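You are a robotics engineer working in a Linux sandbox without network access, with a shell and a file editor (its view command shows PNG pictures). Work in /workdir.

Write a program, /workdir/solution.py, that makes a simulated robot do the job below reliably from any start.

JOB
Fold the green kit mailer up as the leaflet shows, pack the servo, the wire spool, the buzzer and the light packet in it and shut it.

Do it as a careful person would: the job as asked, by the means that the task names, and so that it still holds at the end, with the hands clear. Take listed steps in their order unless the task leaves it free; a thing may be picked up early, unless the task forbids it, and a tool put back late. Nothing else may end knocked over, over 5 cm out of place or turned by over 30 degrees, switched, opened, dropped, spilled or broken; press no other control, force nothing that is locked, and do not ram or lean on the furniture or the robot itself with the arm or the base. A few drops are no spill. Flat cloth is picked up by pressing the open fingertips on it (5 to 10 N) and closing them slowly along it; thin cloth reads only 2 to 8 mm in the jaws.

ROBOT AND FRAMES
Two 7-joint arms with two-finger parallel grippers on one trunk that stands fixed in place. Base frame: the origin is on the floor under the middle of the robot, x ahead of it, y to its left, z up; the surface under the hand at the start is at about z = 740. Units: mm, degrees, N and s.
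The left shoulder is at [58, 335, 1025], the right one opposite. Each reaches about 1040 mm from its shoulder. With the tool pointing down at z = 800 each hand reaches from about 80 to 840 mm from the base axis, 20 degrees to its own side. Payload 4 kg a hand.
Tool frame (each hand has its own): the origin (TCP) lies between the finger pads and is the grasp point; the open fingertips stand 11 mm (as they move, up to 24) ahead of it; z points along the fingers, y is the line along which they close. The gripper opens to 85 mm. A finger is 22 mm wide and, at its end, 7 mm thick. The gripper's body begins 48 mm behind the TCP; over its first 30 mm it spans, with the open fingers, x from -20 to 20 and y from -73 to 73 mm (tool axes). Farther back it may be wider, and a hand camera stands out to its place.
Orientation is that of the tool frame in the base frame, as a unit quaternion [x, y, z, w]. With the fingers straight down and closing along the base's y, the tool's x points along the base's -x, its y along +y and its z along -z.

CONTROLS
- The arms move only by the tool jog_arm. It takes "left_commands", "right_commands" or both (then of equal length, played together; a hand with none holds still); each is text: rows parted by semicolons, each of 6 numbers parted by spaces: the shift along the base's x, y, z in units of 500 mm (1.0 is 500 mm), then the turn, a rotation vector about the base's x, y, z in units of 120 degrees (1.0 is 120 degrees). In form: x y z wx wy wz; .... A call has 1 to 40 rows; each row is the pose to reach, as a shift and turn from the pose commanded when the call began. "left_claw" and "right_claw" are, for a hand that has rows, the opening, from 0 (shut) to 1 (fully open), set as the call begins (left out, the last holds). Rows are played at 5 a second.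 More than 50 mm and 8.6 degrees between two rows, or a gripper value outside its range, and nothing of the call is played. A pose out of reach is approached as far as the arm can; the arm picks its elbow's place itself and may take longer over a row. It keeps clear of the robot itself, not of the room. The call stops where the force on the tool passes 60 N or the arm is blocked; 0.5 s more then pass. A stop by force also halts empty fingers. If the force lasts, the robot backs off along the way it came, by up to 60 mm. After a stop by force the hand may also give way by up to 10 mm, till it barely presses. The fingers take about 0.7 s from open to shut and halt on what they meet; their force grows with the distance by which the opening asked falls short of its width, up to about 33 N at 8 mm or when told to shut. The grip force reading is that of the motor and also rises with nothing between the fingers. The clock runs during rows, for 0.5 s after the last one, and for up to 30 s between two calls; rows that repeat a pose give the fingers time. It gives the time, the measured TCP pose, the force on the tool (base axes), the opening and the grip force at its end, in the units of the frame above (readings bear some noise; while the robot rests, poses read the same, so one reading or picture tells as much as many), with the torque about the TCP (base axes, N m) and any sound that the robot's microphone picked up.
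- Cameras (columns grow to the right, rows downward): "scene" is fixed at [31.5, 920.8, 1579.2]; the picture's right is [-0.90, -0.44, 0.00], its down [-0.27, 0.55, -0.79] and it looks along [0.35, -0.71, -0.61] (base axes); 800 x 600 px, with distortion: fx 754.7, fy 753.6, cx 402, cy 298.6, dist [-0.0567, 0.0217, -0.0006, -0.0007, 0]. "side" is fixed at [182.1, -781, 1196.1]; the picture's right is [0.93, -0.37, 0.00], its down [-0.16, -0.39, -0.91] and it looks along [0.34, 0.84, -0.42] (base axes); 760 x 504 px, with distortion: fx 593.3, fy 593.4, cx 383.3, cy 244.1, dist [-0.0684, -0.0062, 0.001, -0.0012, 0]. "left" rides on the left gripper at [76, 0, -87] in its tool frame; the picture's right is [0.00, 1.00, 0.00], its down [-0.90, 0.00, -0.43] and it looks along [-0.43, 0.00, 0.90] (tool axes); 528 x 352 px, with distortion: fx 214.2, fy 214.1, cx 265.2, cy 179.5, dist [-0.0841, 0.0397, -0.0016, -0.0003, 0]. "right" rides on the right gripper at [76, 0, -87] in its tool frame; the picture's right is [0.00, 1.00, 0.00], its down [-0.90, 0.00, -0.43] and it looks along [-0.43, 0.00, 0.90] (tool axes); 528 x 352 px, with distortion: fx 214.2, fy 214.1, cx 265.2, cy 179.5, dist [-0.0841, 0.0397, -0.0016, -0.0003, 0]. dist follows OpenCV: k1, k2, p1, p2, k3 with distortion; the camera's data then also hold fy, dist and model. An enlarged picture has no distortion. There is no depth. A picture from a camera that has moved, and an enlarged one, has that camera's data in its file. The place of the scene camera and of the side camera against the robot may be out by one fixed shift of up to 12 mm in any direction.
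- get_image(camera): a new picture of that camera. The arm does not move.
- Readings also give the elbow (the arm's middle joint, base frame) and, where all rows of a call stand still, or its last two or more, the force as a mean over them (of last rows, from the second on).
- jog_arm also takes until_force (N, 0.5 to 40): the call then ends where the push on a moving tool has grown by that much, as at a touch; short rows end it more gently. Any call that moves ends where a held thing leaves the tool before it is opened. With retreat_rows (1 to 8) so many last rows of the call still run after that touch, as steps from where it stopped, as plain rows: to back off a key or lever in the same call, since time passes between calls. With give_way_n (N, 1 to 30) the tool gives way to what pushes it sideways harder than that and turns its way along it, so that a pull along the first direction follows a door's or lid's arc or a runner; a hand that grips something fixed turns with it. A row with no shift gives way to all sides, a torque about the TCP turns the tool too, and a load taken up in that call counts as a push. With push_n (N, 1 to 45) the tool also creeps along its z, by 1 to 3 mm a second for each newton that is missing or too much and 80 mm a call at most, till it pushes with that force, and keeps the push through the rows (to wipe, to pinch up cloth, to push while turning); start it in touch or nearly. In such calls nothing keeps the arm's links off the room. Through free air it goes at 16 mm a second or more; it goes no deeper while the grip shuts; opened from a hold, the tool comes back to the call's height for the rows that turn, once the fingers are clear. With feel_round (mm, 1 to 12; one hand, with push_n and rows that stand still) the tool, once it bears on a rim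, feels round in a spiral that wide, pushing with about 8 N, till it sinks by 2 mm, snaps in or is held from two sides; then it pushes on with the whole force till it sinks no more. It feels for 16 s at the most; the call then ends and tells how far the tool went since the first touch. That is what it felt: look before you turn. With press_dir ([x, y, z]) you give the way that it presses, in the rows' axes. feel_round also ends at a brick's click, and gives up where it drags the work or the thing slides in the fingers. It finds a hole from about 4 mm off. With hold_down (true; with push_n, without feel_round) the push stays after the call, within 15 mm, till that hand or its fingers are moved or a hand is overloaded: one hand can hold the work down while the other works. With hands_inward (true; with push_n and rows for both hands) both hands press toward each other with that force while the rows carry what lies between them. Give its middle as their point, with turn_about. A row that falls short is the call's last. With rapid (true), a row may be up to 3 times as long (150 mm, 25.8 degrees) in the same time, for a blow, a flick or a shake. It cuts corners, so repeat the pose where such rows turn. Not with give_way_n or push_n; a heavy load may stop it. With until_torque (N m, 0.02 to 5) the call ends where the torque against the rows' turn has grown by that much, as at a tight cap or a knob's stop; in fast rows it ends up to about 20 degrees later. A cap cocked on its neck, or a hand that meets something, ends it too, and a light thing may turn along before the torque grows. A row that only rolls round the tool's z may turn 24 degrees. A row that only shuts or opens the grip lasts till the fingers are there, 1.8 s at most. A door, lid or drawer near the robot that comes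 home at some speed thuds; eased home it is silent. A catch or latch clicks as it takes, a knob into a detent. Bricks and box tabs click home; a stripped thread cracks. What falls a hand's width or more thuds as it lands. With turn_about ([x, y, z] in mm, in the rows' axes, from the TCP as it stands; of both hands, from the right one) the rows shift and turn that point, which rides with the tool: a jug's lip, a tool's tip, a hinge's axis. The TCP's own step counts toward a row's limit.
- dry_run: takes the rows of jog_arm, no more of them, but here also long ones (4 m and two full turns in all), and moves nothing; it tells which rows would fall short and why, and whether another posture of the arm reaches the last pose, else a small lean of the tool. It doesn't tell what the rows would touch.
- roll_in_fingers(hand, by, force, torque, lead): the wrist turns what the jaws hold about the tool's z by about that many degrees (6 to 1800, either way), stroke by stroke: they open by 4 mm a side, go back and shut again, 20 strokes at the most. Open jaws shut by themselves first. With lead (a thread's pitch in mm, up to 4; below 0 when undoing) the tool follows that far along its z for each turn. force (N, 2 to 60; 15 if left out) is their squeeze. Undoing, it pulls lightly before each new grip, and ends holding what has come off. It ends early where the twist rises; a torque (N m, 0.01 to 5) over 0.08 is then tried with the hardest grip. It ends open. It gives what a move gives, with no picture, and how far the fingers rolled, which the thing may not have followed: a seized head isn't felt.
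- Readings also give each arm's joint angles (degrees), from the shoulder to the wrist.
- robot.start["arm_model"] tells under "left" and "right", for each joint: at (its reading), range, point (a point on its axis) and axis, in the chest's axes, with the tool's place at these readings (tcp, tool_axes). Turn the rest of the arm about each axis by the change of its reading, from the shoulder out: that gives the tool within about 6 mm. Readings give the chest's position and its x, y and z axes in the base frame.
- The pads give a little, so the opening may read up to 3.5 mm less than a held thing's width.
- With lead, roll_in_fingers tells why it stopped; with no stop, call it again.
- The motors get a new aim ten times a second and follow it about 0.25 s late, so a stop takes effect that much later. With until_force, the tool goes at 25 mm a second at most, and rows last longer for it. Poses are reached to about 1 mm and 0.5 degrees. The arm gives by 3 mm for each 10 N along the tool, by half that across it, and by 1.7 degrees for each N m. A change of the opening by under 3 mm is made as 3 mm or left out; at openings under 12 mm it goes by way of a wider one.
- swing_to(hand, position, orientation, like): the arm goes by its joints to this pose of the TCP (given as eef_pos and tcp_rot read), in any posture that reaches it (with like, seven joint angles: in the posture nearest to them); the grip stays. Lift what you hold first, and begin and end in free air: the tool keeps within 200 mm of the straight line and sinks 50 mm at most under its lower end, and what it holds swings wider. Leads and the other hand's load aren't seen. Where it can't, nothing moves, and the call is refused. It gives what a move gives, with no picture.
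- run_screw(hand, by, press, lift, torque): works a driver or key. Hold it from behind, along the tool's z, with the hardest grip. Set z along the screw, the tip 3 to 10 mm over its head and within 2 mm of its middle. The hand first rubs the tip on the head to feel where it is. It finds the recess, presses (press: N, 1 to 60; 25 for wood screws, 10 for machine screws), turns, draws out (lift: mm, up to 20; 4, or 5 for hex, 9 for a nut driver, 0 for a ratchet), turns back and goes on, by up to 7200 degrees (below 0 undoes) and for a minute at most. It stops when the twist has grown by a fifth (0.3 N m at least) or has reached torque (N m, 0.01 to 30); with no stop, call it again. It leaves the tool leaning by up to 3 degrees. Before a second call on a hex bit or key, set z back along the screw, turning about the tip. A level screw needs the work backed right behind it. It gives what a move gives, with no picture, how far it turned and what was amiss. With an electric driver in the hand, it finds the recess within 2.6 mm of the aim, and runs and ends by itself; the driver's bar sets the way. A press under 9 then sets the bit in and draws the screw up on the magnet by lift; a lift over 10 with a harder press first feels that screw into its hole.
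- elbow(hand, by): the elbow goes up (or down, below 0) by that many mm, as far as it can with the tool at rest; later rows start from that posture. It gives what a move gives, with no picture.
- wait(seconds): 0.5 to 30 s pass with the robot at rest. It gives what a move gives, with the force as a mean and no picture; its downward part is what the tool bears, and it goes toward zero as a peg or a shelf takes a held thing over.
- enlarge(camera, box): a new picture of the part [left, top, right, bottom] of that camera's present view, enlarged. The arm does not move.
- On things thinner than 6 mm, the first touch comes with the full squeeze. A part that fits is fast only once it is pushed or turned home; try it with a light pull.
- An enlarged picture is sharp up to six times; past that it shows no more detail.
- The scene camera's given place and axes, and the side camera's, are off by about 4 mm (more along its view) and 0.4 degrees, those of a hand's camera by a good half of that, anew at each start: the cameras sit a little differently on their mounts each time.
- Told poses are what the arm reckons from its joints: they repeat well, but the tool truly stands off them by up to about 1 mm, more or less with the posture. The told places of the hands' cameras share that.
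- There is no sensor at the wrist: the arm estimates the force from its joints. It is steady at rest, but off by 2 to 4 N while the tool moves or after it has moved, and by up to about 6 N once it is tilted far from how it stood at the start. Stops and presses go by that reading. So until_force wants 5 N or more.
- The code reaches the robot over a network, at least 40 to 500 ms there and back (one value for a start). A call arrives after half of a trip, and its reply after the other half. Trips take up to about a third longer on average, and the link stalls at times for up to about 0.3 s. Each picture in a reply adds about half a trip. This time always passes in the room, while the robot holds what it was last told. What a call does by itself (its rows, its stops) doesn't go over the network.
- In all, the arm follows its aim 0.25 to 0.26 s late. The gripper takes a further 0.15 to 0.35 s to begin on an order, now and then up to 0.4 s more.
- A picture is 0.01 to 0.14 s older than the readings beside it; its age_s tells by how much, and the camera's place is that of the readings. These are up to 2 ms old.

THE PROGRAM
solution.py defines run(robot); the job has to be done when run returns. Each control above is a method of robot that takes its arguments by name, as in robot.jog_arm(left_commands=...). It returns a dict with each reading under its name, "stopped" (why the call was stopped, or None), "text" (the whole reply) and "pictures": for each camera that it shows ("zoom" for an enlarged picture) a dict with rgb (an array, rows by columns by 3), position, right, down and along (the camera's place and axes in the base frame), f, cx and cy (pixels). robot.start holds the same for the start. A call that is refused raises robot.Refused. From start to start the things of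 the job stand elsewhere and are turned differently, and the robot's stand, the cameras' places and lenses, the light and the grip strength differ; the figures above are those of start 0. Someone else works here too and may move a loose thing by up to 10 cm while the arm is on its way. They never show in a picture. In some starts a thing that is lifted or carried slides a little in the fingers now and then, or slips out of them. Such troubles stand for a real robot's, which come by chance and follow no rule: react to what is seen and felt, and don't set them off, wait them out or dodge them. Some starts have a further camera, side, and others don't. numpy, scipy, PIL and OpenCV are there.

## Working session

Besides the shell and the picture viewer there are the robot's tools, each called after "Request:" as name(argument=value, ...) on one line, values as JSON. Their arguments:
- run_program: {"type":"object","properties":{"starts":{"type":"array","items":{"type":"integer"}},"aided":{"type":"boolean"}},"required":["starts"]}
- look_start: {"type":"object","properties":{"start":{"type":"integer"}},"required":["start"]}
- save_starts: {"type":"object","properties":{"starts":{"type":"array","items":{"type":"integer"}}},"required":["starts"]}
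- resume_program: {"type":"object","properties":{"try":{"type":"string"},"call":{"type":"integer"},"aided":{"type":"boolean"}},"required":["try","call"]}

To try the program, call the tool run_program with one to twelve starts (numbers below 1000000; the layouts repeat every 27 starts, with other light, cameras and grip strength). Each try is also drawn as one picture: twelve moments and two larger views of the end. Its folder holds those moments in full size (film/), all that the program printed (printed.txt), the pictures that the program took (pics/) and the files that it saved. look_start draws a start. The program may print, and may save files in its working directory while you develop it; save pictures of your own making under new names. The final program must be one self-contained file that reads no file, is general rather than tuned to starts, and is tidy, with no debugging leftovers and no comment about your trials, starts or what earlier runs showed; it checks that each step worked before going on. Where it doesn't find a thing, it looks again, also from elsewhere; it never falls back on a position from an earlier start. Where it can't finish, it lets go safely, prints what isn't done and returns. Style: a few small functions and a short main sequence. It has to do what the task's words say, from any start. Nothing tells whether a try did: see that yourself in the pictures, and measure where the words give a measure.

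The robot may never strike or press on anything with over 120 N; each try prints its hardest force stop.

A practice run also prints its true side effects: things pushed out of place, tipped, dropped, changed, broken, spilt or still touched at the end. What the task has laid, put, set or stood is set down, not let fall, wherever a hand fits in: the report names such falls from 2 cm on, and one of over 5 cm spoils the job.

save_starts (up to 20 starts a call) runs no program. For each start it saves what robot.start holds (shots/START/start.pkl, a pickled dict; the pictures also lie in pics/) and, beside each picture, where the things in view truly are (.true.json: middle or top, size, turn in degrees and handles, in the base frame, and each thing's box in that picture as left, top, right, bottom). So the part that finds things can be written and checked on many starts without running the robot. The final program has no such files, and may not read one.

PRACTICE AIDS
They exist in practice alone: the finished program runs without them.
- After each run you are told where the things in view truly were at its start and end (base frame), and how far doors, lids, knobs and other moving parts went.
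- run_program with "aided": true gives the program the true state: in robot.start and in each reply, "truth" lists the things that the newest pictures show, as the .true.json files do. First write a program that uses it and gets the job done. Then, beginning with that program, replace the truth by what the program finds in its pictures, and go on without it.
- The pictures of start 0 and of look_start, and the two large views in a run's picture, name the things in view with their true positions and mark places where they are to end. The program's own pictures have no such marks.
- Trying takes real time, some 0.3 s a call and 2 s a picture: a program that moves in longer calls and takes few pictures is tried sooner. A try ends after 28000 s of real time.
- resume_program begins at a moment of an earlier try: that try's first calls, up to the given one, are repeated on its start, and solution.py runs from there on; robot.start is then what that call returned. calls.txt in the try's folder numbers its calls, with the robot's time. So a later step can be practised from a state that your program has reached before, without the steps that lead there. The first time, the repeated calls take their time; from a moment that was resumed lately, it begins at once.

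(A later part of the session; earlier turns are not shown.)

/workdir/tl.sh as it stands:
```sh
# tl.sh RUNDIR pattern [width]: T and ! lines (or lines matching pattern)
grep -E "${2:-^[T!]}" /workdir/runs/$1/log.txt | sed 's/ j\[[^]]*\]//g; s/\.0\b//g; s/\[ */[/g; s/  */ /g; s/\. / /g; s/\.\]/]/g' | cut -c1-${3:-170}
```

```bash
cd /workdir; F='s/; (ser|wir|buz|lig)\([^)]*\)//g'; ./tl.sh 067_start0 "." 170 | awk '/^T [0-9]+ 70/{f=1} f' | sed -E "$F" | head -26; echo; ./tl.sh 067_start11 "^[VT!S]" 110 | grep -B5 -A7 "mailer has moved" | sed -E "$F"; echo;  ./tl.sh 067_start1 "^[VT!S]" 130 | grep -B4 -A3 "is not seen" | sed -E "$F"; echo; ./tl.sh 067_start6 "^[VT!S]" 130 | grep -B5 -A3 "mailer has moved" | sed -E "$F"
```

```text
T 186 70 : box 371 -3 yaw 0; RLW 6; FW 90; BW 64; RFE -24; L 23; LFE -24
 187 note l -5.7 -16.2 -8 -0 -0 -12 F[0 1 7] e[-0.2 -0.1 0.8] g86 r 46 109.9 120.4 93 12 2 F[2 0 -1] e[0.2 0.4 -0.2] g85
! 187 TROUBLE raise_back forced at 70
 189 retreat r 46 109.9 120.3 93 12 2 F[2 0 -1] e[0 0 -0.1] g85
 191 retreat r 49.4 132.3 228.7 93 12 2 F[0 -1 -1] e[-0.3 -0 0.8] g85
 196 park r -10.2 255.4 160 -0 35 0 F[-1 2 0] e[-0.2 0.4 -0 ] g85
 197 park r -10.3 255.3 160.1 0 35 0 F[-1 2 0] e[0 0 0] g85
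 198 retreat l -5.8 -16.1 -7.8 -0 -0 -12 F[-1 0 8] e[0 0 0] g86
 200 retreat l -29.1 -15.7 97.1 -0 -0 -12 F[0 1 0] e[0.1 0.8 -2.5] g85
 203 park l -10 255 157.1 -0 35 -0 F[-1 0 0] e[-0 -0 -2.9] g85
! 207 travel l -20.3 -15.5 57.7 0 -0 -12 F[-2 0 2] e[-0.4 -0.5 -3 ] g85
! 208 press l 5 -15.3 46.1 0 -1 -14 F[-1 -2 -2] e[0 0 0] g85 stopped in row 3 (left hand): the force on the tool passed its limit at 67 N (the readings are from after the
! 208 TROUBLE raise_back the hand was stopped: stopped in row 3 (left hand): the force on the tool passed its limit at 67 N (the readings are from after the stop); the co
! 210 retreat l 6.2 -16.4 48.7 0 -1 -14 F[-1 1 1] e[1.3 -1 2.6] g85
! 212 retreat l -19.5 -17.7 158.1 0 -0 -14 F[0 0 2] e[1.4 -0.3 2.8] g85
 215 park l -8.7 254.6 162.2 0 36 -0 F[-1 -1 1] e[1.3 -0.4 2.2] g85
 217 park r -10.1 255.1 160.1 0 35 0 F[0 1 0] e[-0.1 0.1 0.1] g85
 218 park r -10.1 255.1 160.1 0 35 0 F[0 1 0] e[0 0 0] g85
! 222 travel l -18.5 -16.3 63.7 0 0 -13 F[-2 0 2] e[1.4 -1.3 2.9] g85
! 223 press l 7.7 -14.6 46.9 0 -0 -14 F[-1 -1 2] e[0 0 0] g85 stopped in row 3 (left hand): the force on the tool passed its limit at 65 N (the readings are from after th
! 223 TROUBLE raise_back the hand was stopped: stopped in row 3 (left hand): the force on the tool passed its limit at 65 N (the readings are from after the stop); the co
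 224 park r -10 254.9 160 0 35 0 F[0 1 0] e[-0 -0.1 0 ] g85
 226 park r -10 254.9 160 0 35 0 F[0 1 0] e[0 0 0] g85
 227 retreat l 8.4 -15.7 48.6 0 0 -14 F[-1 0 3] e[0 0 0] g85
 229 retreat l -19.1 -15.8 155.8 0 0 -15 F[0 1 1] e[-0.1 -0.3 0.7] g85
 233 park l -10.2 255.9 159.8 -0 35 0 F[-1 -1 0] e[-0.2 0.9 -0.2] g85

T 432 side : box 451 1 yaw 0; RFE 82; LIW 20; RBE 83; FW 84; BW 84; LWT 33
V 436 s037 q0.67 (452.6 0.7 -0.1) err(1.6 -0.3 -0.1) FW90[84] BW85 L-1 TF-0 LFE83 LBE72 LOW49 LWT14 LIW10 RFE8
S 436 call 168 raise the right side
V 450 s039 q0.84 (451.7 0.1 -0) err(0.7 -0.9 -0) FW85 BW84 L0 TF-0 LFE83 LBE73 LOW49 LWT14 LIW9 RFE83 RBE88
V 467 s040 q0.48 (450.4 -19.4 -2.9) err(1.4 12.6 1.1) FW84 BW81 L4[0] TF3 LFE83[76] LBE73[80] LOW49[36] LWT14 
! 467 TROUBLE raise_side the mailer has moved
! 479 retreat l -13.7 89.7 98.4 272 12 -1 F[0 0 -3] e[-3.7 0.7 -14.3] g0
V 490 s042 q0.77 (445 -24.7 -7.1) err(0 -0.7 -0.1) FW83 BW84 L0 TF0 LFE83[74] LBE73 LOW37 LWT12 LIW8 RFE83 RBE
V 505 s043 q0.92 (445.4 -25.7 -7.2) err(0.4 -1.7 -0.2) FW83 BW85 L-1 TF1 LFE83[74] LBE73[79] LOW37 LWT12 LIW8 
T 517 pried : box 445 -24 yaw -7; RIW 23; RWT 14; LFE 74; LBE 79; LOW 37; FW 82; RBE 83; RFE 82; BW 84
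T 527 side : box 445 -25 yaw -7; LFE 74; RIW 21; LBE 79; LOW 37; FW 82; BW 83; RWT 32; LWT 13
V 531 s044 q0.62 (445.9 -25.7 -7.3) err(-0.1 -0.7 -0.3) FW83 BW84 L-1 TF0 LFE83[74] LBE73[79] LOW37 LWT12 LIW8
S 531 call 202 roll the right side in

T 151 pried : box 335 3 yaw -2; FW 28
T 166 overbent : box 335 3 yaw -2; FW 153; RFE -51; LFE -51
! 167 TROUBLE raise_front forced at overbent
V 194 s023 q0.40 (347.5 -0.9 1.9) err(-8.5 -1.9 2.9) FW95[89]
! 194 TROUBLE raise_front the mailer is not seen
! 201 retreat l 49.6 14.7 78.3 180 0 25 F[0 1 1] e[-5 0.5 -16.5] g85
V 218 s024 q0.42 (347.3 -1.1 2) err(-8.7 -2.1 3) FW94[89]
T 235 overbent : box 356 1 yaw -1; FW 143; RFE -24; LFE -24

T 252 switched : box 376 0 yaw -1; L 9; LFE -27; BW 25
T 255 133 : box 374 0 yaw -1; RLW 9; RFE -27; LFE -27; L 15
! 257 note l 2.3 202.1 -0.8 269 8 0 F[2 2 2] e[0 0 0] g60 r -53.8 102.5 62.2 90 15 2 F[2 -1 1] e[0 0 0] g85 stopped in row 1 (left
! 259 TROUBLE raise_back forced at 133
V 288 s024 q0.74 (355.3 2 -7.3) err(1.3 -2 -0.3) FW90 BW73 L6[9] LFE-27 RFE-28
! 288 TROUBLE raise_back the mailer has moved
! 293 retreat l -5.1 -17.9 81.4 6 -1 -12 F[0 0 1] e[2 1.4 -17.7] g85
V 311 s025 q0.86 (353.8 2.4 -7) err(-0.2 -1.6 -0) FW89 BW72 L8 LFE-27 RFE-27
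T 330 overbent : box 354 4 yaw -7; BW 150; L 2; RBE -32; FW 84; LBE -32
```

```bash
cd /workdir && cat final.sh b.sh && wc -l src/*.py && cat src/c_steps.py
```

```text
cd /workdir
python3 - <<'P'
import re
parts=[open('src/%s.py'%n).read() for n in ('a_motion','b_vision','c_steps')]
text='\n\n\n'.join('\n'.join(l for l in p.split('\n') if not l.endswith('#dev')).strip('\n') for p in parts)+'\n'
open('solution.py','w').write(text)
print(len(text.split('\n')),'lines; longest',max(map(len,text.split('\n'))))
P
grep -n -E "dev|log\(|note\(|open\(|truth|pickle" solution.py; date
cd /workdir; ./build.sh src/a_motion.py src/b_vision.py src/c_steps.py src/dev.py "$@"
  229 src/a_motion.py
   55 src/aided.py
  341 src/b_vision.py
  836 src/c_steps.py
   71 src/dev.py
 1532 total
# ---------------------------------------------------------------- common moves

PARK = vec(-10, 255, 160)                   # beside the box, clear of the raised lid
VIEW = np.r_[PARK, 0, 35, 0]                # there, with the camera on the box
VIEW_POSTURE = [-58, 54, -80, 116, 30, 50, 146]


def travel(hand, pose, gap=None, height=150):
    """Rise, cross over and stop above `pose`."""
    now = hand.pose()
    pose = np.r_[pose, now[len(pose):]]
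    over = np.r_[pose[:2], max(height, pose[2]), pose[3:]]
    start = vec(*now[:2], max(over[2], now[2]))
    hand.go(start, start, over, over, pose, gap=gap, fast=True)


def park(*hands, angles=VIEW[3:], gap=None):
    """Go out to the side, and undo any drift of the elbow there."""
    def way(now):
        return vec(now[0], max(PARK[1], now[1]), max(now[2], 60)), PARK, np.r_[PARK, angles]

    hands[0].rig.go({hand: way(hand.pose()) for hand in hands}, gap, fast=True)
    for hand in hands:
        if angles[0] == 0 and abs(hand.reading('joint angles')[2] - VIEW_POSTURE[2]) > 15:
            hand.swing(VIEW_POSTURE)


def withdraw(hand, distance):
    """Waypoints that draw the hand back along its fingers."""
    now = hand.pose(actual=True)
    along = tool_axes(now[3:])[2]
    return now[:3] - along * 6, now[:3] - along * distance


def let_go(rig):
    """Take the holding hand away, tilted clear of the lid."""
    hand, rig.holder = rig.holder, None
    if hand:
        now = hand.pose(actual=True)
        along = tool_axes(now[3:])[2]
        hand.go(now[:3] - along * 6, *[now - np.r_[along * far + AHEAD * 12, 0, 0, 6] for far in (60, 105)])
        park(hand)


def retreat(rig):
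    """Let go of everything and get both hands clear; the one that holds the mailer down goes last."""
    holder, rig.holder = rig.holder, None
    for hand in sorted(rig.hands, key=lambda hand: (hand is holder, hand.force())):
        for _ in range(3):
            hand.aim = hand.measured()
            now = hand.pose()
            with suppress(Failed, rig.robot.Refused):
                if now[1] < 250 or now[2] < 150:
                    hand.go(now, now, now, gap=hand.gap() + 24 * (hand is not holder))
                    hand.go(*withdraw(hand, 110))
                park(hand)
                break


def press(hand, pose, depth, gap, height=150, swerve=0):
    """Come in along the fingers until they touch at `pose`, then bear down by `depth`.

    Until it is low, the hand stays `swerve` degrees nearer to the robot, away from the lid.
    """
    along = tool_axes(pose[3:])[2]

    def back(distance):
        return np.r_[pose[:3] - along * distance, pose[3:]] - swerve * distance / 70 * vec(2, 0, 0, 0, 0, 1)

    travel(hand, back(70), gap, height)
    if pose[3] <= 180 and hand.reading('joint angles')[2] > -10:
        hand.swing([10, 45, -45, 100, 30, 50, 115 - pose[3]])
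    down = np.r_[(along * [0.55, 0.55, 0] - UP) * depth, 0, 0, 0]
    hand.go(back(12), back(2), pose + down / 2, pose + down, pose + down)
    if hand.force() < depth:
        raise Failed('the %s hand found nothing to hold down' % hand.name)


def hold(hand, u, w, angles, gap, depth, height=150, swerve=0):
    """Pin flat card to the table with the fingertips."""
    x, y, z = tool_axes(angles)
    lift = CARD + abs(x[2]) * 11 + abs(y[2]) * (5 + gap / 2)
    press(hand, np.r_[vec(u, w, lift) + z * shortening(gap), angles], depth, gap, height, swerve)


def see_held(hand):
    """Look at the mailer once the other hand has it, which is only right if the mailer has stayed put."""
    before = hand.rig.place
    see(hand)
    if np.linalg.norm(hand.rig.place - before) > 15:
        raise Failed('the mailer has moved')


def insist(hand, tries):
    """Make up for the arm's give, so that the finger really gets to where it was sent."""
    goal = hand.pose()[:3]
    for _ in range(tries):
        missing = goal - hand.pose(actual=True)[:3]
        if np.linalg.norm(missing) < 2 or hand.force() > 32:
            return
        further = hand.pose()[:3] + 0.8 * missing
        hand.go(further, further, step=4)


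def lies_at(rig, x):
    return np.all(abs(rig.place - [x, 0, 0]) < [9, 20, 4])


def slide(rig, x, u, w):
    """Slide the mailer to x, square before the robot, with a fingertip of each hand on its flat sides."""
    hands = rig.hands
    above = vec(u, w, max(hand.pose()[2] for hand in hands), 0, 0, 12)
    rig.go({hand: (above, above, vec(u, w, 30), vec(u, w, 30)) for hand in hands}, gap=0, fast=True)
    rig.go({hand: [vec(u, w, z) for z in (14, 6, -2, -2)] for hand in hands})
    shift, turn = rig.to_box(vec(x, 0, TABLE)) * 1.18, -rig.place[2] * 1.18     # the fingers creep on the card
    parts = np.linspace(0, 1, int(max(abs(turn) / 2, np.linalg.norm(shift) / 9)) + 2)[1:]

    def finger(hand, part):
        turned = turn * part ** 1.5
        point = shift * part + about('z', turned).apply([u, w * hand.side, -2])
        return np.r_[point * [1, hand.side, 1], hand.side * turned]

    rig.go({hand: [finger(hand, part) for part in (*parts, 1)] for hand in hands})
    rig.go({hand: (finger(hand, 1)[:3] + UP * 10, finger(hand, 1)[:3] + UP * 74) for hand in hands})
    rig.place = vec(x, 0, 0)
    rig.state.update(zip(PLACE, rig.place))
    park(*hands)
    see(*hands)
    return lies_at(rig, x)


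def pry(hand, edge, top, rest, preload=9, height=70):
    """Lift a flat panel by its cut edge with one finger pad, so that it stays a little off the table.

    edge(angle, out, up) is the hand's pose at the edge. Returns the table's height as the finger felt it.
    """
    for _ in range(4):
        travel(hand, edge(0, 9, 25), 85, height)
        hand.go(*[edge(0, 9, z) for z in (10, 3, -2, -2)])
        level = hand.pose(actual=True)[2] - edge(0, 0, 0)[2] - 0.5
        hand.go(edge(0, 4, level - 1.5), edge(0, -preload, level - 1.5), edge(0, -preload, level - 4.5),
                edge(0, -preload, level - 4.5), step=4)
        hand.go(*[edge(angle, -preload, level) for angle in np.linspace(0, top, 9)])
        note(hand.rig, 'pried')  #dev
        if np.linalg.norm(hand.give()[:2]) > 1.7:
            back = [edge(angle, -preload, level) for angle in np.linspace(top, rest, 5)[1:]]
            hand.go(*back, edge(rest, 0, level), edge(rest, 10, level))
            return level
        hand.go(edge(top, 5, 15))
        preload += 1
    raise Failed('a panel could not be lifted off the table')


# ---------------------------------------------------------------- front and back walls

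def past_upright(angle):
    """Where a fingertip, level with the hinge's axis at 0, bears on a wall that is bent past upright."""
    reach = np.interp(angle, (90, 125, 158), (51, 56, 48))
    return HINGE + reach * cos(angle) + CARD / 2 * sin(angle) + 11, reach * sin(angle) - CARD / 2 * cos(angle)


def overbend(hand, on_wall):
    """Bend a wall far enough that it springs back to upright."""
    hand.go(*[on_wall(angle) for angle in (90, 100, 110, 120, 130, 137, 143, 149, 153, 153)])
    insist(hand, 3)
    note(hand.rig, 'overbent')  #dev
    hand.rig.wait(5)
    hand.go(*[on_wall(angle) for angle in (145, 130, 115, 100, 90, 80)])


def raise_front(rig):
    holder, hand, w = rig.left, rig.right, 25
    hold(holder, 14, 15, (180, 0, 25), 85, 17)
    see_held(hand)
    rig.expect(front=rig.state['front'])

    def edge(angle, out, up):
        point = vec(-HINGE - (WALL + out) * cos(angle), w, (WALL + out) * sin(angle) + up)
        return pad_at(point, (90, 0, -2.5), 85, -AHEAD)

    def under(angle):
        reach = WALL - np.interp(angle, (20, 45), (6, 3))
        return vec(-HINGE - reach * cos(angle) - 12.4, w, max(3, WALL * sin(angle) - 12))

    def on_wall(angle):
        u, z = past_upright(angle)
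        return vec(-u, w, z)

    if rig.state['front'] < 12:
        hand.go(vec(-80, 200, 130, 90, 0, 0), fast=True)
        pry(hand, edge, 35, 12)
        hand.go(edge(12, 10, 40), vec(-142, w, 45, 0, 0, -8), gap=0)
    else:
        hand.go(vec(-142, 200, 130, 0, 0, -8), vec(-142, w, 100), vec(-142, w, 45), gap=0)
    hand.go(vec(-140, w, 3), *[under(angle) for angle in (13, 20, 28, 36, 45, 55, 65, 77, 90)], step=12)
    overbend(hand, on_wall)
    hand.go(vec(-95, w, 55), vec(-95, w, 100), vec(-70, 200, 130))
    park(hand)
    holder.go(*withdraw(holder, 130))
    rig.expect(front=90, left_front_ear=-27, right_front_ear=-27)
    see(hand)
    return rig.state['front'] > 70


def lift_lid(rig):
    """Raise the back wall by the lid's wing, with the wing's far edge between the open fingers."""
    holder, hand = rig.left, rig.right
    hold(holder, -8, -15, (0, 0, -12), 85, 16, height=125)
    see_held(hand)
    rig.expect(back=rig.state['back'], lid=rig.state['lid'])

    def wing(angle, out, up, deep=0, sag=None):
        slope = angle + (np.interp(angle, (0, 30, 90, 130), (0, 13, 13, 5)) if sag is None else sag)
        u, z = HINGE + WALL * cos(angle) + 92.5 * cos(slope), WALL * sin(angle) + 92.5 * sin(slope) + up
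        deep = deep and np.interp(angle, (9, 40, 90, 125), (deep, 20, 20, 55))
        yaw = np.interp(angle, (0, 35, 80), (110, 106, 90))
        if slope < 90:
            point = vec(u, 114, z - deep) + vec(sin(yaw), -cos(yaw), 0) * out
        else:
            point = vec(u - deep * cos(slope), np.interp(angle, (90, 125), (114, 104)), z - deep * sin(slope))
        return pad_at(point, (yaw, np.interp(angle, (40, 80), (0.9, 15)), 2.4), 85, AHEAD)

    def fork(angle, sag=None, out=None):
        return wing(angle, np.interp(angle, (25, 55), (-4, 0)) if out is None else out, level, 15, sag)

    hand.go(vec(120, 230, 130, 110, 0, 0), fast=True)
    if rig.state['back'] + rig.state['lid'] < 10:
        level = pry(hand, wing, 35, 9, preload=6, height=100)
    else:
        level = 0
        travel(hand, wing(9, 10, 25), 85, 100)
    hand.go(fork(9, 0, 8), fork(9, 0, 1), fork(9, 0), fork(9, 0),
            *[fork(angle, min(13, (angle - 9) * 0.8)) for angle in range(12, 41, 4)],
            *[fork(angle) for angle in range(45, 71, 5)])
    note(rig, '70')  #dev
    lowered = [fork(60, 10), fork(50, 6), fork(42, 3), fork(34, 0)]
    hand.go(*lowered, fork(34, 0, 5))
    holder.go(*withdraw(holder, 90), vec(-30, 100, 100), vec(-20, 203, 100, 0, 0, 0))
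    hold(holder, 0, 203, (270, 8, 0), 60, 16, height=100)
    note(rig, 'switched')  #dev
    hand.go(*lowered[::-1], *[fork(angle) for angle in (70, 78, 86, 94, 102, 110, 118, 126, 133, 133)])
    note(rig, '133')  #dev
    hand.go(*[fork(angle) for angle in (120, 108, 96, 84, 72, 62)], wing(62, 0, 50), vec(150, 230, 200))


def raise_back(rig):
    holder, hand = rig.left, rig.right
    if rig.state['back'] < 40:
        lift_lid(rig)
        park(hand, gap=0)
        rig.expect(back=58, lid=-8, flap=0, left_back_ear=-15, right_back_ear=-15)
    else:
        park(*rig.hands, gap=0)
        hold(holder, 0, 203, (270, 8, 0), 60, 16, height=100)
    see(hand)
    if rig.state['back'] < 40:
        raise Failed('the back wall does not stay up')

    def on_wall(angle):
        u, z = past_upright(angle)
        return vec(u, 30, z, 180, 0, np.interp(angle, (95, 135), (24, 8)))

    hand.go(vec(165, 240, 130, 180, 0, 24), fast=True)
    hand.go(vec(165, 30, 55), vec(130, 30, 50), vec(100, 30, 50), on_wall(80))
    overbend(hand, on_wall)
    hand.go(vec(110, 30, 55), vec(120, 260, 80))
    holder.go(*withdraw(holder, 110))
    park(*rig.hands)
    rig.expect(back=91, lid=0, left_back_ear=-35, right_back_ear=-35)
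    see(*rig.hands)
    return rig.state['back'] > 72


def centre(rig):
    """Bring the mailer out to where the hands reach its sides."""
    return lies_at(rig, BENCH[0]) or slide(rig, BENCH[0], -12, 195)


# ---------------------------------------------------------------- ears and side walls

def work_side(hand):
    """See to it that the other hand holds the floor down, and look at the mailer."""
    rig, other = hand.rig, hand.rig.other(hand)
    if rig.holder is not other:
        let_go(rig)
        see(*rig.hands)
        park(other, angles=(270, 12, -6), gap=0)
        hold(other, -9, 50, (270, 12, 0), 0, 14, height=100, swerve=6)
        rig.holder = other
        see_held(hand)


def sweep(hand, hinge, end, start, top, dwell):
    """Push a panel that swings on an upright crease from `start` to `top` degrees with a leaning finger."""
    def finger(angle, out=0):
        along, normal = vec(-end * sin(angle), cos(angle), 0), vec(end * cos(angle), sin(angle), 0)
        standoff = CARD / 2 + out + abs(normal[0]) * 11 + abs(normal[1]) * 4.2
        tilt = np.interp(angle, (90, 150), (0, -8)) if hinge[2] > WALL else 0
        return np.r_[hinge + along * np.interp(angle, (45, 100), (41, 36)) + normal * standoff, 0, 56, tilt]

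    first = finger(start, 8)
    behind = first + [end * 28, 25, 10, 0, 0, 0]
    clear = behind + [0, 60, 50, 0, 0, 0]
    hand.go(vec(hand.pose()[0], *clear[1:]), clear, gap=0, fast=True)
    hand.go(behind, first, *[finger(angle) for angle in np.arange(start, top, 12)], finger(top))
    note(hand.rig, 'swept')  #dev
    hand.rig.wait(dwell)
    away = finger(60)[:3] + [0, 75, 50]
    hand.go(*[finger(angle) for angle in np.arange(top - 15, 60, -15)], finger(60), away)


def fold_ears(hand):
    work_side(hand)
    for end, ear in (-1, 'front_ear'), (1, 'back_ear'):
        if hand.angle(ear) < 50:
            sweep(hand, vec(end * 58.5, 95, 21), end, -42, 147, 3)
    park(hand)
    hand.expect(front_ear=83, back_ear=83)
    see(hand)
    return min(hand.angle('front_ear'), hand.angle('back_ear')) > 50


def raise_side(hand):
    """Pry the inner wall off the table, get a finger under it and swing the side up."""
    work_side(hand)
    hand.expect(outer_wall=hand.angle('outer_wall'), inner_wall=hand.angle('inner_wall'))

    def edge(angle, out, up):
        return pad_at(vec(0, 165 + (WALL + out) * cos(angle), (WALL + out) * sin(angle) + up), (0, 2.5, 0), 85, OUT)

    def under(w, z, tilt=0):
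        return pad_at(vec(0, w, z), (0, 45, tilt), 85, OUT)

    def arc(angle):
        reach = np.interp(angle, (60, 112), (109, 104))
        return under(98.5 + reach * cos(angle), 1.4 + reach * sin(angle), np.interp(angle, (30, 70), (0, -8)))

    if hand.angle('outer_wall') < 8:
        pry(hand, edge, 42, 15, preload=7, height=100)
        hand.go(edge(15, 14, 10))
    hand.go(under(245, 25), under(240, 7), under(226, 7), under(217, 7), under(208, 8), gap=85)
< truncated lines 359-486 >
    return all(np.all(np.linalg.norm(centres - np.clip(centres, low, high), axis=1) > balls[:, 3])
               for low, high in OBSTACLES)


def plan_grip(hand, part, any_way, near=60):
    """The grip that the part is packed with, or else any in reach, as (pose, tilt, width); or None.

    Of the two ways round, the one whose yaw is nearer to `near` is taken.
    """
    rig = hand.rig
    point, along = rig.to_box(part.place) * [1, hand.side, 1], hand.side * (part.yaw - rig.place[2]) + 90
    ways = [(yaw, part.length) for yaw in (0, 90, 45, 135)] if part.round else [(along, part.length)]
    ways += [(along + 90, part.width)] * (any_way and not part.round)
    for tilt in (0, 14, -14, 24, -24, 35, -35) if any_way else [part.tilt]:
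        for yaw, width in ways:
            low = 4 + 11 * abs(sin(tilt)) - shortening(width)
            pose = grip_pose(point + UP * low, near + (yaw - near + 90) % 180 - 90, tilt)
            if hand.reaches(pose) and (not walls_up(rig) or clear_of_box(pose, width + 20)):
                return pose, tilt, width
    return None


def grasp(hand, part, any_way):
    """Close the fingers on a part, after a last look from close by. Returns the grip as from `plan_grip`."""
    def short_of(pose, distance):
        return pose - np.r_[tool_axes(pose[3:])[2] * distance, 0, 0, 0]

    expected, grip = part.place, plan_grip(hand, part, any_way)
    if not grip:
        raise Failed('the %s cannot be gripped where it lies' % part.name)
    travel(hand, short_of(grip[0], 60), grip[2] + 20, 110)
    if not spot(hand.rig, [look(hand)], part, expected, 130, trust=0.16) or np.linalg.norm(part.place - expected) > 15:
        raise Failed('the %s has moved' % part.name)
    closer = plan_grip(hand, part, any_way, grip[0][3])
    grip = closer if closer and closer[1:] == grip[1:] else grip
    hand.go(*[short_of(grip[0], distance) for distance in (42, 22, 9, 0, 0)])
    if hand.give()[2] > 3:
        hand.go(short_of(grip[0], 42))
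        raise Failed('a finger came down on the %s' % part.name)
    hand.go(*[grip[0]] * 4, gap=part.width - 18)
    if hand.gap() < part.width - 10:        # it may have tumbled onto its edge
        hand.go(*[grip[0]] * 4, gap=5)
    if not (part.width - 10 < hand.gap() < grip[2] + 8 or abs(hand.gap() - part.height) < 4):
        raise Failed('the fingers missed the %s' % part.name)
    return grip


def feel_down(hand, pose, heights):
    """Come down to `pose` by these heights above it, and stop at a touch."""
    for up in heights:
        hand.go(*[np.r_[pose[:3] + UP * up, pose[3:]]] * 2)
        if hand.give()[2] > 3:
            return


def carry(hand, part, target, any_way=False):
    """Pick a part up and set it down at `target` (u, w) with the jaws along w.

    The part travels low, and rises only to pass the rim of the box.
    """
    rig, inwards = hand.rig, target[1] < 95
    start, tilt, _ = grasp(hand, part, any_way)
    low = 38
    end = grip_pose(vec(*target, start[2] + CARD * inwards + 0.3), 0, tilt)
    over = np.r_[(end[:3] - tool_axes(end[3:])[2] * 20 * inwards)[:2], 78 if inwards else low, end[3:]]
    way = [vec(start[0], max(start[1], 220), low)] * int(walls_up(rig))
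    if inwards:
        way += [np.r_[over[0], max(start[1], 220), low, end[3:]], vec(over[0], 185, low), vec(over[0], 165, over[2])]
    held = min(hand.gap(), part.width) - 8
    kept = hand.go(start[:3] + UP * 10, vec(*start[:2], low), *way, over, over, carrying=held)
    if kept:
        feel_down(hand, end, (25, 16, 8, 0))
    now = hand.pose()
    part.place = rig.to_base(now[:3] * [1, hand.side, 0])
    hand.go(now, now, now, gap=hand.gap() + 9)
    hand.go(now[:3] + UP * 25, vec(*(over if kept else now)[:2], max(110, now[2] + 25)))
    note(rig, part.name)  #dev
    if not kept:
        raise Failed('the %s slipped' % part.name)


def set_aside(hand, part):
    """Move a part to a bare spot beside the mailer."""
    rig = hand.rig
    view = [view for view in rig.overview if view.name == hand.name][-1]

    def cost(place):
        patch = cv2.GaussianBlur(view.plan(view.rgb, rig.state, place, 48, 0), (0, 0), 3)
        crowded = any(np.linalg.norm(other.place - place) < 95 for other in rig.parts if other is not part)
        return np.ptp(patch, axis=(0, 1)).max() / view.white + crowded + np.linalg.norm(place - part.place) / 1500

    place = min((vec(x, y * hand.side, TABLE) for x in range(470, 651, 30) for y in (355, 395, 435)), key=cost)
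    carry(hand, part, rig.to_box(place)[:2] * [1, hand.side], any_way=True)


def nearer_hand(rig, part):
    return rig.left if part.place[1] > 0 else rig.right


def make_room(rig, part):
    """Move a part out of the space that the mailer and the hands need."""
    def out_of_the_way():
        x, y, _ = part.place
        return abs(y) > (320 if x < 600 else 230) and plan_grip(hand, part, False)

    hand = nearer_hand(rig, part)
    if not out_of_the_way():
        find(hand, part)
        set_aside(hand, part)
        find(hand, part)
    return out_of_the_way()


def square(rig):
    """Slide the flat blank to where both hands reach its walls.

    The finger that pries the front wall must land on the table, or else pass well outside its edge.
    """
    rig.place, edge = vec(*[rig.state[key] for key in PLACE]), table_edge(rig, rig.overview[:2])
    log('E', 0, 'edge', edge)  #dev
    return slide(rig, np.clip(edge + (146 if edge < 260 else 84), 325, 440), 0, 150)


def steady_box(hand):
    """See to it that the other hand presses on top of a side wall, clear of the lid, and look at the mailer."""
    rig, other = hand.rig, hand.rig.other(hand)
    if rig.holder is not other:
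        see(*rig.hands)
        press(other, pad_at(vec(-15, 97, 66), (0, 30, 0), 85, -OUT), 13, 85, 130)
        rig.holder = other
        see_held(hand)


def drag(hand, part):
    """Slide a part to its place in the box with the fingertips on its top."""
    def on_top(point, z):
        tilt = np.interp(point[0], (-25, 26), (-4, -17))
        return vec(*point, z + 11 * sin(-tilt), 0, 0, tilt)

    rig = hand.rig
    middle = rig.to_box(part.place)[:2] * [1, hand.side]
    start = np.clip(middle, (-36, -58), (30, 58))
    steady_box(hand)
    travel(hand, on_top(start, 80), 0, 110)
    feel_down(hand, on_top(start, CARD + part.height), range(37, -6, -6))
    level = hand.pose(actual=True)[2] - on_top(start, 0)[2] - 4
    end = start + part.target * [1, hand.side] - middle
    hand.go(on_top(start, level), on_top(end, level), on_top(end, level + 12), on_top(end, 110), step=8)
    note(rig, part.name)  #dev
    let_go(rig)
    find(hand, part)
    park(hand)


def tidy(rig, part):
    """Bring a part that fell into the box to the nearer place of its row, clear of where the lid's flaps go in."""
    if rig.to_box(part.place)[1] * part.target[1] < 0:
        for other in rig.parts:
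            other.target = other.target * [1, -1]
    for _ in range(3):
        if np.any(abs(rig.to_box(part.place)[:2] - part.target) > [6, 12]):
            drag(nearer_hand(rig, part), part)


def pack(rig, part):
    """Put a part into the box, and see from above that it lies there."""
    let_go(rig)
    rig.expect(False, front=90, back=90)
    hand = nearer_hand(rig, part)
    see(hand)
    find(hand, part)
    if not in_box(rig, part):
        if not plan_grip(hand, part, False):
            set_aside(hand, part)
            find(hand, part)
        carry(hand, part, part.target * [1, hand.side])
        find(hand, part)
    park(hand)
    if in_box(rig, part):
        tidy(rig, part)
    return in_box(rig, part)


# ---------------------------------------------------------------- the lid

def pinch_front(hand):
    """Take hold of the front wall, so that the box cannot turn."""
    grip = vec(-HINGE - 1.5, 4, 38, 90, 10, 0)
    hand.go(np.r_[PARK, grip[3:]], grip + [0, 20, 122, 0, 0, 0], gap=30, fast=True)
    hand.go(grip[:3] + [0, 8, 45], grip, grip)
    hand.go(*[grip] * 4, gap=0)
    hand.go(*[grip[:3] - UP * 6] * 2)


def lid_point(lean, along=LID):
    """A point on the lid when it leans forward of upright by `lean`."""
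    return vec(HINGE - along * sin(lean), 0, CARD / 2 + WALL + along * cos(lean))


def come_over(hand, pose, gap):
    """Come in from the side at the height of `pose`."""
    hand.go(vec(*PARK[:2], pose[2]), np.r_[pose[0], 200, pose[2:]], pose, pose, gap=gap, fast=True)


def fold_wing(hand):
    rig, holder = hand.rig, hand.rig.other(hand)
    see(*rig.hands)
    pinch_front(holder)
    see_held(hand)
    hand.expect(wing=92)
    sweep(hand, lid_point(rig.state['lid'], 46) + OUT * 86.5, 1, -8, 168, 4)
    park(hand)
    holder.go(*[holder.pose()] * 3, gap=30)
    holder.go(*withdraw(holder, 140))
    park(holder)
    see(*rig.hands)
    return hand.angle('wing') > 75


def crease_flap(hand):
    """Pinch the tuck flap from above and bend it forward."""
    rig = hand.rig
    steady_box(hand)
    start = rig.state['lid']

    def pinch(lean, flap, along=21):
        return np.r_[lid_point(lean) + vec(-along * sin(flap), 20, along * cos(flap)), 90, 0, -flap]

    come_over(hand, pinch(start, start, 85), 45)
    hand.go(pinch(start, start, 45), pinch(start, start))
    hand.go(*[pinch(start, start)] * 4, gap=0)
    bend = [pinch(start + (-18 - start) * part, start + (62 - start) * part) for part in np.linspace(0, 1, 12)]
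    hand.go(*bend)
    note(rig, 'creased')  #dev
    hand.go(*[pinch(-18 + 12 * part, 62 - 24 * part) for part in np.linspace(0, 1, 4)])
    clear = pinch(-6, 38, 85)
    hand.go(*[pinch(-6, 38)] * 3, clear, np.r_[clear[:5], 0], gap=45)
    park(hand)
    rig.expect(flap=41)
    see(hand)
    return rig.state['flap'] > 25


def reopen_lid(hand):
    """Get a finger under the flap of a half shut lid, and bend the lid back until it stays upright."""
    rig = hand.rig
    start, flap = rig.state['lid'], rig.state['flap']

    def under(lean, out=0, w=62):
        heading = lean + flap
        normal = vec(cos(heading), 0, sin(heading))
        point = lid_point(lean) + 36 * vec(-sin(heading), 0, cos(heading)) - normal * (13 + out) + OUT * w
        return np.r_[point, 0, 56, 0]

    hand.go(under(start, 14, 150), under(start, 14, 150), gap=0, fast=True)
    hand.go(under(start, 14), *[under(lean) for lean in np.linspace(start, -42, 14)], step=20)
    note(rig, 'reopened')  #dev
    rig.wait(3)
    hand.go(*[under(lean) for lean in (-28, -14, 0, 12)], under(12, 0, 150))
    park(hand)
    rig.expect(lid=0)
    see(hand)


def tuck_flap(hand, gap):
    """Steer the flap in behind the front wall with the nearer finger, which brings the lid along."""
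    def on_flap(lean, flap, out=0):
        heading = lean + flap
        tilt = np.interp(heading, (35, 105, 140, 165), (15, 0, -12, -16))
        out += CARD / 2 + 7 * max(0, sin(90 - tilt - heading))
        point = lid_point(lean) + 38 * vec(-sin(heading), 0, cos(heading)) + out * vec(cos(heading), 0, sin(heading))
        return pad_at(point, (90, 0, tilt), gap, -AHEAD)

    lean, flap = hand.rig.state['lid'], hand.rig.state['flap']
    come_over(hand, on_flap(lean, flap, 10) + np.r_[UP * 50, 0, 0, 0], gap)
    hand.go(on_flap(lean, flap, 10), on_flap(lean, flap), on_flap(lean + 15, flap + 8),
            on_flap(24, flap + 20), on_flap(29, max(80, flap + 25)), step=8)
    note(hand.rig, 'shutting')  #dev
    for angles in (36, 99), (46, 110), (53, 114), (59, 113), (65, 109):
        firm = on_flap(*angles) - np.r_[hand.give()[0], np.zeros(5)]
        hand.go(firm, firm, step=6)
        note(hand.rig, 'shutting')  #dev
    peek(hand.rig)  #dev
    if hand.force() > 14:
        raise Failed('the tuck flap has landed on the front wall')


def is_shut(rig, views):
    """Whether a shut lid accounts for the green in the views better than one that stands ajar."""
    shut = {'lid': 91, 'flap': 108}     # the flap is out of sight in the box
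    rig.expect(**shut)
    fit(rig, views)
    lid = search(views, {**rig.state, **shut}, ['lid'], (12, 6))['lid']
    rig.expect(lid=lid, flap=108 if lid > 62 else 40)
    return lid > 88


def shut_lid(hand):
    """Tuck the flap in, take the holding hand out of the lid's way and press the lid home with the farther finger."""
    def on_lid(lean, along=78, tilt=0):
        return pad_at(lid_point(lean, along) + vec(cos(lean), 0, sin(lean)) * CARD / 2, (90, 0, tilt), gap, AHEAD)

    rig, gap = hand.rig, 50
    steady_box(hand)
    if rig.state['lid'] > 62:
        come_over(hand, on_lid(45), gap)
    else:
        if rig.state['lid'] > 15:
            reopen_lid(hand)
        tuck_flap(hand, gap)
        hand.go(on_lid(70, 66, -10), on_lid(71), step=5)
    note(rig, 'entered')  #dev
    let_go(rig)
    hand.go(*[on_lid(lean) for lean in (72, 80, 88, 96, 96)], step=5)
    note(rig, 'pressed')  #dev
    peek(rig)  #dev
    rig.wait(10)
    hand.go(*withdraw(hand, 120))
    park(hand)
    rig.wait(8)
    peek(rig)  #dev
    return is_shut(rig, [look(hand) for hand in rig.hands])


# ---------------------------------------------------------------- the job

def attempt(rig, step, *arguments):
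    """Make a step until its own check says that it has worked."""
    for _ in range(6):
        try:
            if step(*arguments):
                return True
            log('!', '%.0f' % rig.reply['time_s'], 'CHECK FAILED', step.__name__)  #dev
        except (Failed, rig.robot.Refused) as trouble:
            print('Trouble:', trouble)
            log('!', '%.0f' % rig.reply['time_s'], 'TROUBLE', step.__name__, trouble)  #dev
            retreat(rig)
    return False


def run(robot):
    rig = Rig(robot)
    begin(rig)  #dev
    left, right = rig.hands
    steps = [
        ('find the mailer and the parts', find_all, rig),
        *[('move the %s aside' % part.name, make_room, rig, part) for part in rig.parts],
        ('square the blank', square, rig),
        ('raise the front wall', raise_front, rig),
        ('raise the back wall', raise_back, rig),
        ('centre the mailer', centre, rig),
        *[('fold the %s ears in' % hand.name, fold_ears, hand) for hand in (right, left)],
        *[('raise the %s side' % hand.name, raise_side, hand) for hand in (left, right)],
        *[('roll the %s side in' % hand.name, roll_side, hand) for hand in (right, left)],
        *[('pack the %s' % part.name, pack, rig, part) for part in rig.parts],
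        *[('bend the %s wing' % hand.name, fold_wing, hand) for hand in (left, right)],
        ('bend the tuck flap', crease_flap, right),
        ('shut the lid', shut_lid, right),
    ]
    steps = select(rig, steps)  #dev
    for number, (what, step, *arguments) in enumerate(steps):
        checkpoint(rig, what)  #dev
        if not attempt(rig, step, *arguments):
            retreat(rig)
            print('Not done:', '; '.join(name for name, *_ in steps[number:]))
            return
    print('The mailer is folded, packed and shut.')
```

```bash
cd /workdir && sed -n 355,490p src/c_steps.py
```

```text
    def astride(z, lean, gap, tilt=-8):
        return pad_at(vec(0, 100.5, z), (0, lean, tilt), gap, OUT)

    hand.go(over(200, 130), over(200, 110), over(190, 88), gap=62)
    hand.go(over(150, 90), over(130, 98), over(110, 103), over(88, 104), over(68, 99), astride(47, 45, 62), step=12)
    for z, lean, gap in (44, 37, 57), (41.6, 28, 52), (38, 18, 47), (35, 8, 42), (30, 2, 36), (26, 0, 30), (26, 0, 22):
        hand.go(astride(z, lean, gap), astride(z, lean, gap), gap=gap)
    hand.go(*[astride(26, 0, 10)] * 5, gap=0)
    note(hand.rig, 'squeezed')  #dev
    hand.go(astride(11, 0, 10), step=3)
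    for _ in range(4):
        if hand.clicks < 2:
            hand.go(*[astride(10, 0, 10, tilt) for tilt in (-11, -14, -11, -8, -5, -2, -5, -8)])
            note(hand.rig, 'dragged')  #dev
    hand.go(hand.pose(actual=True)[:3], step=5)
    hand.go(*[hand.pose()] * 4, gap=35)
    hand.go(*withdraw(hand, 80))


def roll_side(hand):
    """Roll the inner wall in and press the side home from above."""
    work_side(hand)
    if hand.clicks < 2:
        roll(hand)
    travel(hand, vec(0, 94, 90, 0, 0, -8), 0, 95)
    hand.go(vec(0, 94, 72), *[vec(0, 94, 57)] * 3, step=4)
    note(hand.rig, 'topped')  #dev
    hand.go(vec(0, 94, 110))
    park(hand)
    hand.expect(outer_wall=90, wall_top=90, inner_wall=90)
    see(hand)
    locked = hand.clicks > 0 and hand.angle('outer_wall') > 78
    if locked:
        hand.expect(False, outer_wall=90, wall_top=90, inner_wall=90, front_ear=90, back_ear=90)
    return locked


# ---------------------------------------------------------------- the parts

LOOK_IN = vec(-45, 70, 110, 90, 12, 0)      # the camera is over the open box
OBSTACLES = (vec(-60, -101, 0), vec(60, 101, 67)), (vec(45, -141, 66), vec(70, 141, 232))   # box and lid


def survey(rig):
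    """Look the whole table over from above with both hands."""
    def way(hand, tilt):
        return vec(*hand.pose()[:2], 330), *[vec(10, 220, 330, 0, 0, tilt)] * 2

    rig.overview = []
    for tilt in 15, -15:
        rig.go({hand: way(hand, tilt) for hand in rig.hands}, gap=0, fast=True)
        rig.overview += [look(hand) for hand in rig.hands]


def spot_anywhere(rig, part):
    return spot(rig, rig.overview, part, vec(500, 0), (290, 590))


def calibrate(rig):
    """Find how the hands' cameras sit on their mounts, from views of the flat blank from opposite sides."""
    fit(rig, rig.overview, MOUNTS)
    rig.place, views = vec(np.clip(rig.state['x'], 360, 430), np.clip(rig.state['y'], -50, 50), 0), []
    for pose in (100, 150, 260, 180, 0, 0), (100, 150, 120, 180, 0, 0), (-10, 150, 120, 0, 0, 0):
        rig.go({hand: [vec(*pose)] * 3 for hand in rig.hands}, fast=True)
        views += [look(hand) for hand in rig.hands]
    fit(rig, rig.overview + views, MOUNTS, least=0.6)


def find_all(rig):
    for hand in rig.hands:
        if hand.reading('joint angles')[6] < 0:
            hand.swing(ELBOW_OUT, (vec(480, 260 * hand.side, 1020), DOWN))
    survey(rig)
    calibrate(rig)
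    return all([spot_anywhere(rig, part) for part in rig.parts])


def walls_up(rig):
    return rig.state['back'] > 45


def in_box(rig, part):
    return walls_up(rig) and np.all(abs(rig.to_box(part.place)[:2]) < [HINGE, 95])


def find(hand, part):
    """Look for the part where it was last, in the box, and then all over the table."""
    rig = hand.rig
    u, w, _ = rig.to_box(part.place) * [1, hand.side, 1]
    stands = [(vec(u, w, 130, 0, 0, 0), part.place, 130)]
    if walls_up(rig) and w < 220:
        stands = [(vec(min(u, 0), max(w, 150), 130, 0, 0, 0), part.place, 130), (LOOK_IN, rig.place, 80)]
    for pose, centre, radius in stands[::-1 if in_box(rig, part) else 1]:
        gap, least = (0, 0.76) if pose is LOOK_IN else (85, 0.9)
        travel(hand, pose, gap, pose[2])
        if spot(rig, [look(hand)], part, centre, radius, least):
            return
    park(hand)
    survey(rig)
    seen = spot_anywhere(rig, part)
    park(*rig.hands)
    raise Failed('the %s %s' % (part.name, 'has moved' if seen else 'is not seen'))


def grip_pose(point, yaw, tilt):
    """Pose with the jaws along `yaw` and the hand tilted about that line."""
    angles = (about('z', yaw) * about('y', tilt)).as_euler('zyx', degrees=True)
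    return np.r_[point, yaw + (angles[0] - yaw + 180) % 360 - 180, -angles[2], angles[1]]


def clear_of_box(pose, gap):
    x, y, z = tool_axes(pose[3:])
    balls = np.array(finger_balls(gap) + WRIST_BALLS)
    centres = pose[:3] + balls[:, :3] @ [x, y, -z]
    return all(np.all(np.linalg.norm(centres - np.clip(centres, low, high), axis=1) > balls[:, 3])
               for low, high in OBSTACLES)


def plan_grip(hand, part, any_way, near=60):
    """The grip that the part is packed with, or else any in reach, as (pose, tilt, width); or None.

    Of the two ways round, the one whose yaw is nearer to `near` is taken.
    """
    rig = hand.rig
    point, along = rig.to_box(part.place) * [1, hand.side, 1], hand.side * (part.yaw - rig.place[2]) + 90
    ways = [(yaw, part.length) for yaw in (0, 90, 45, 135)] if part.round else [(along, part.length)]
    ways += [(along + 90, part.width)] * (any_way and not part.round)
    for tilt in (0, 14, -14, 24, -24, 35, -35) if any_way else [part.tilt]:
        for yaw, width in ways:
            low = 4 + 11 * abs(sin(tilt)) - shortening(width)
            pose = grip_pose(point + UP * low, near + (yaw - near + 90) % 180 - 90, tilt)
            if hand.reaches(pose) and (not walls_up(rig) or clear_of_box(pose, width + 20)):
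                return pose, tilt, width
    return None
```

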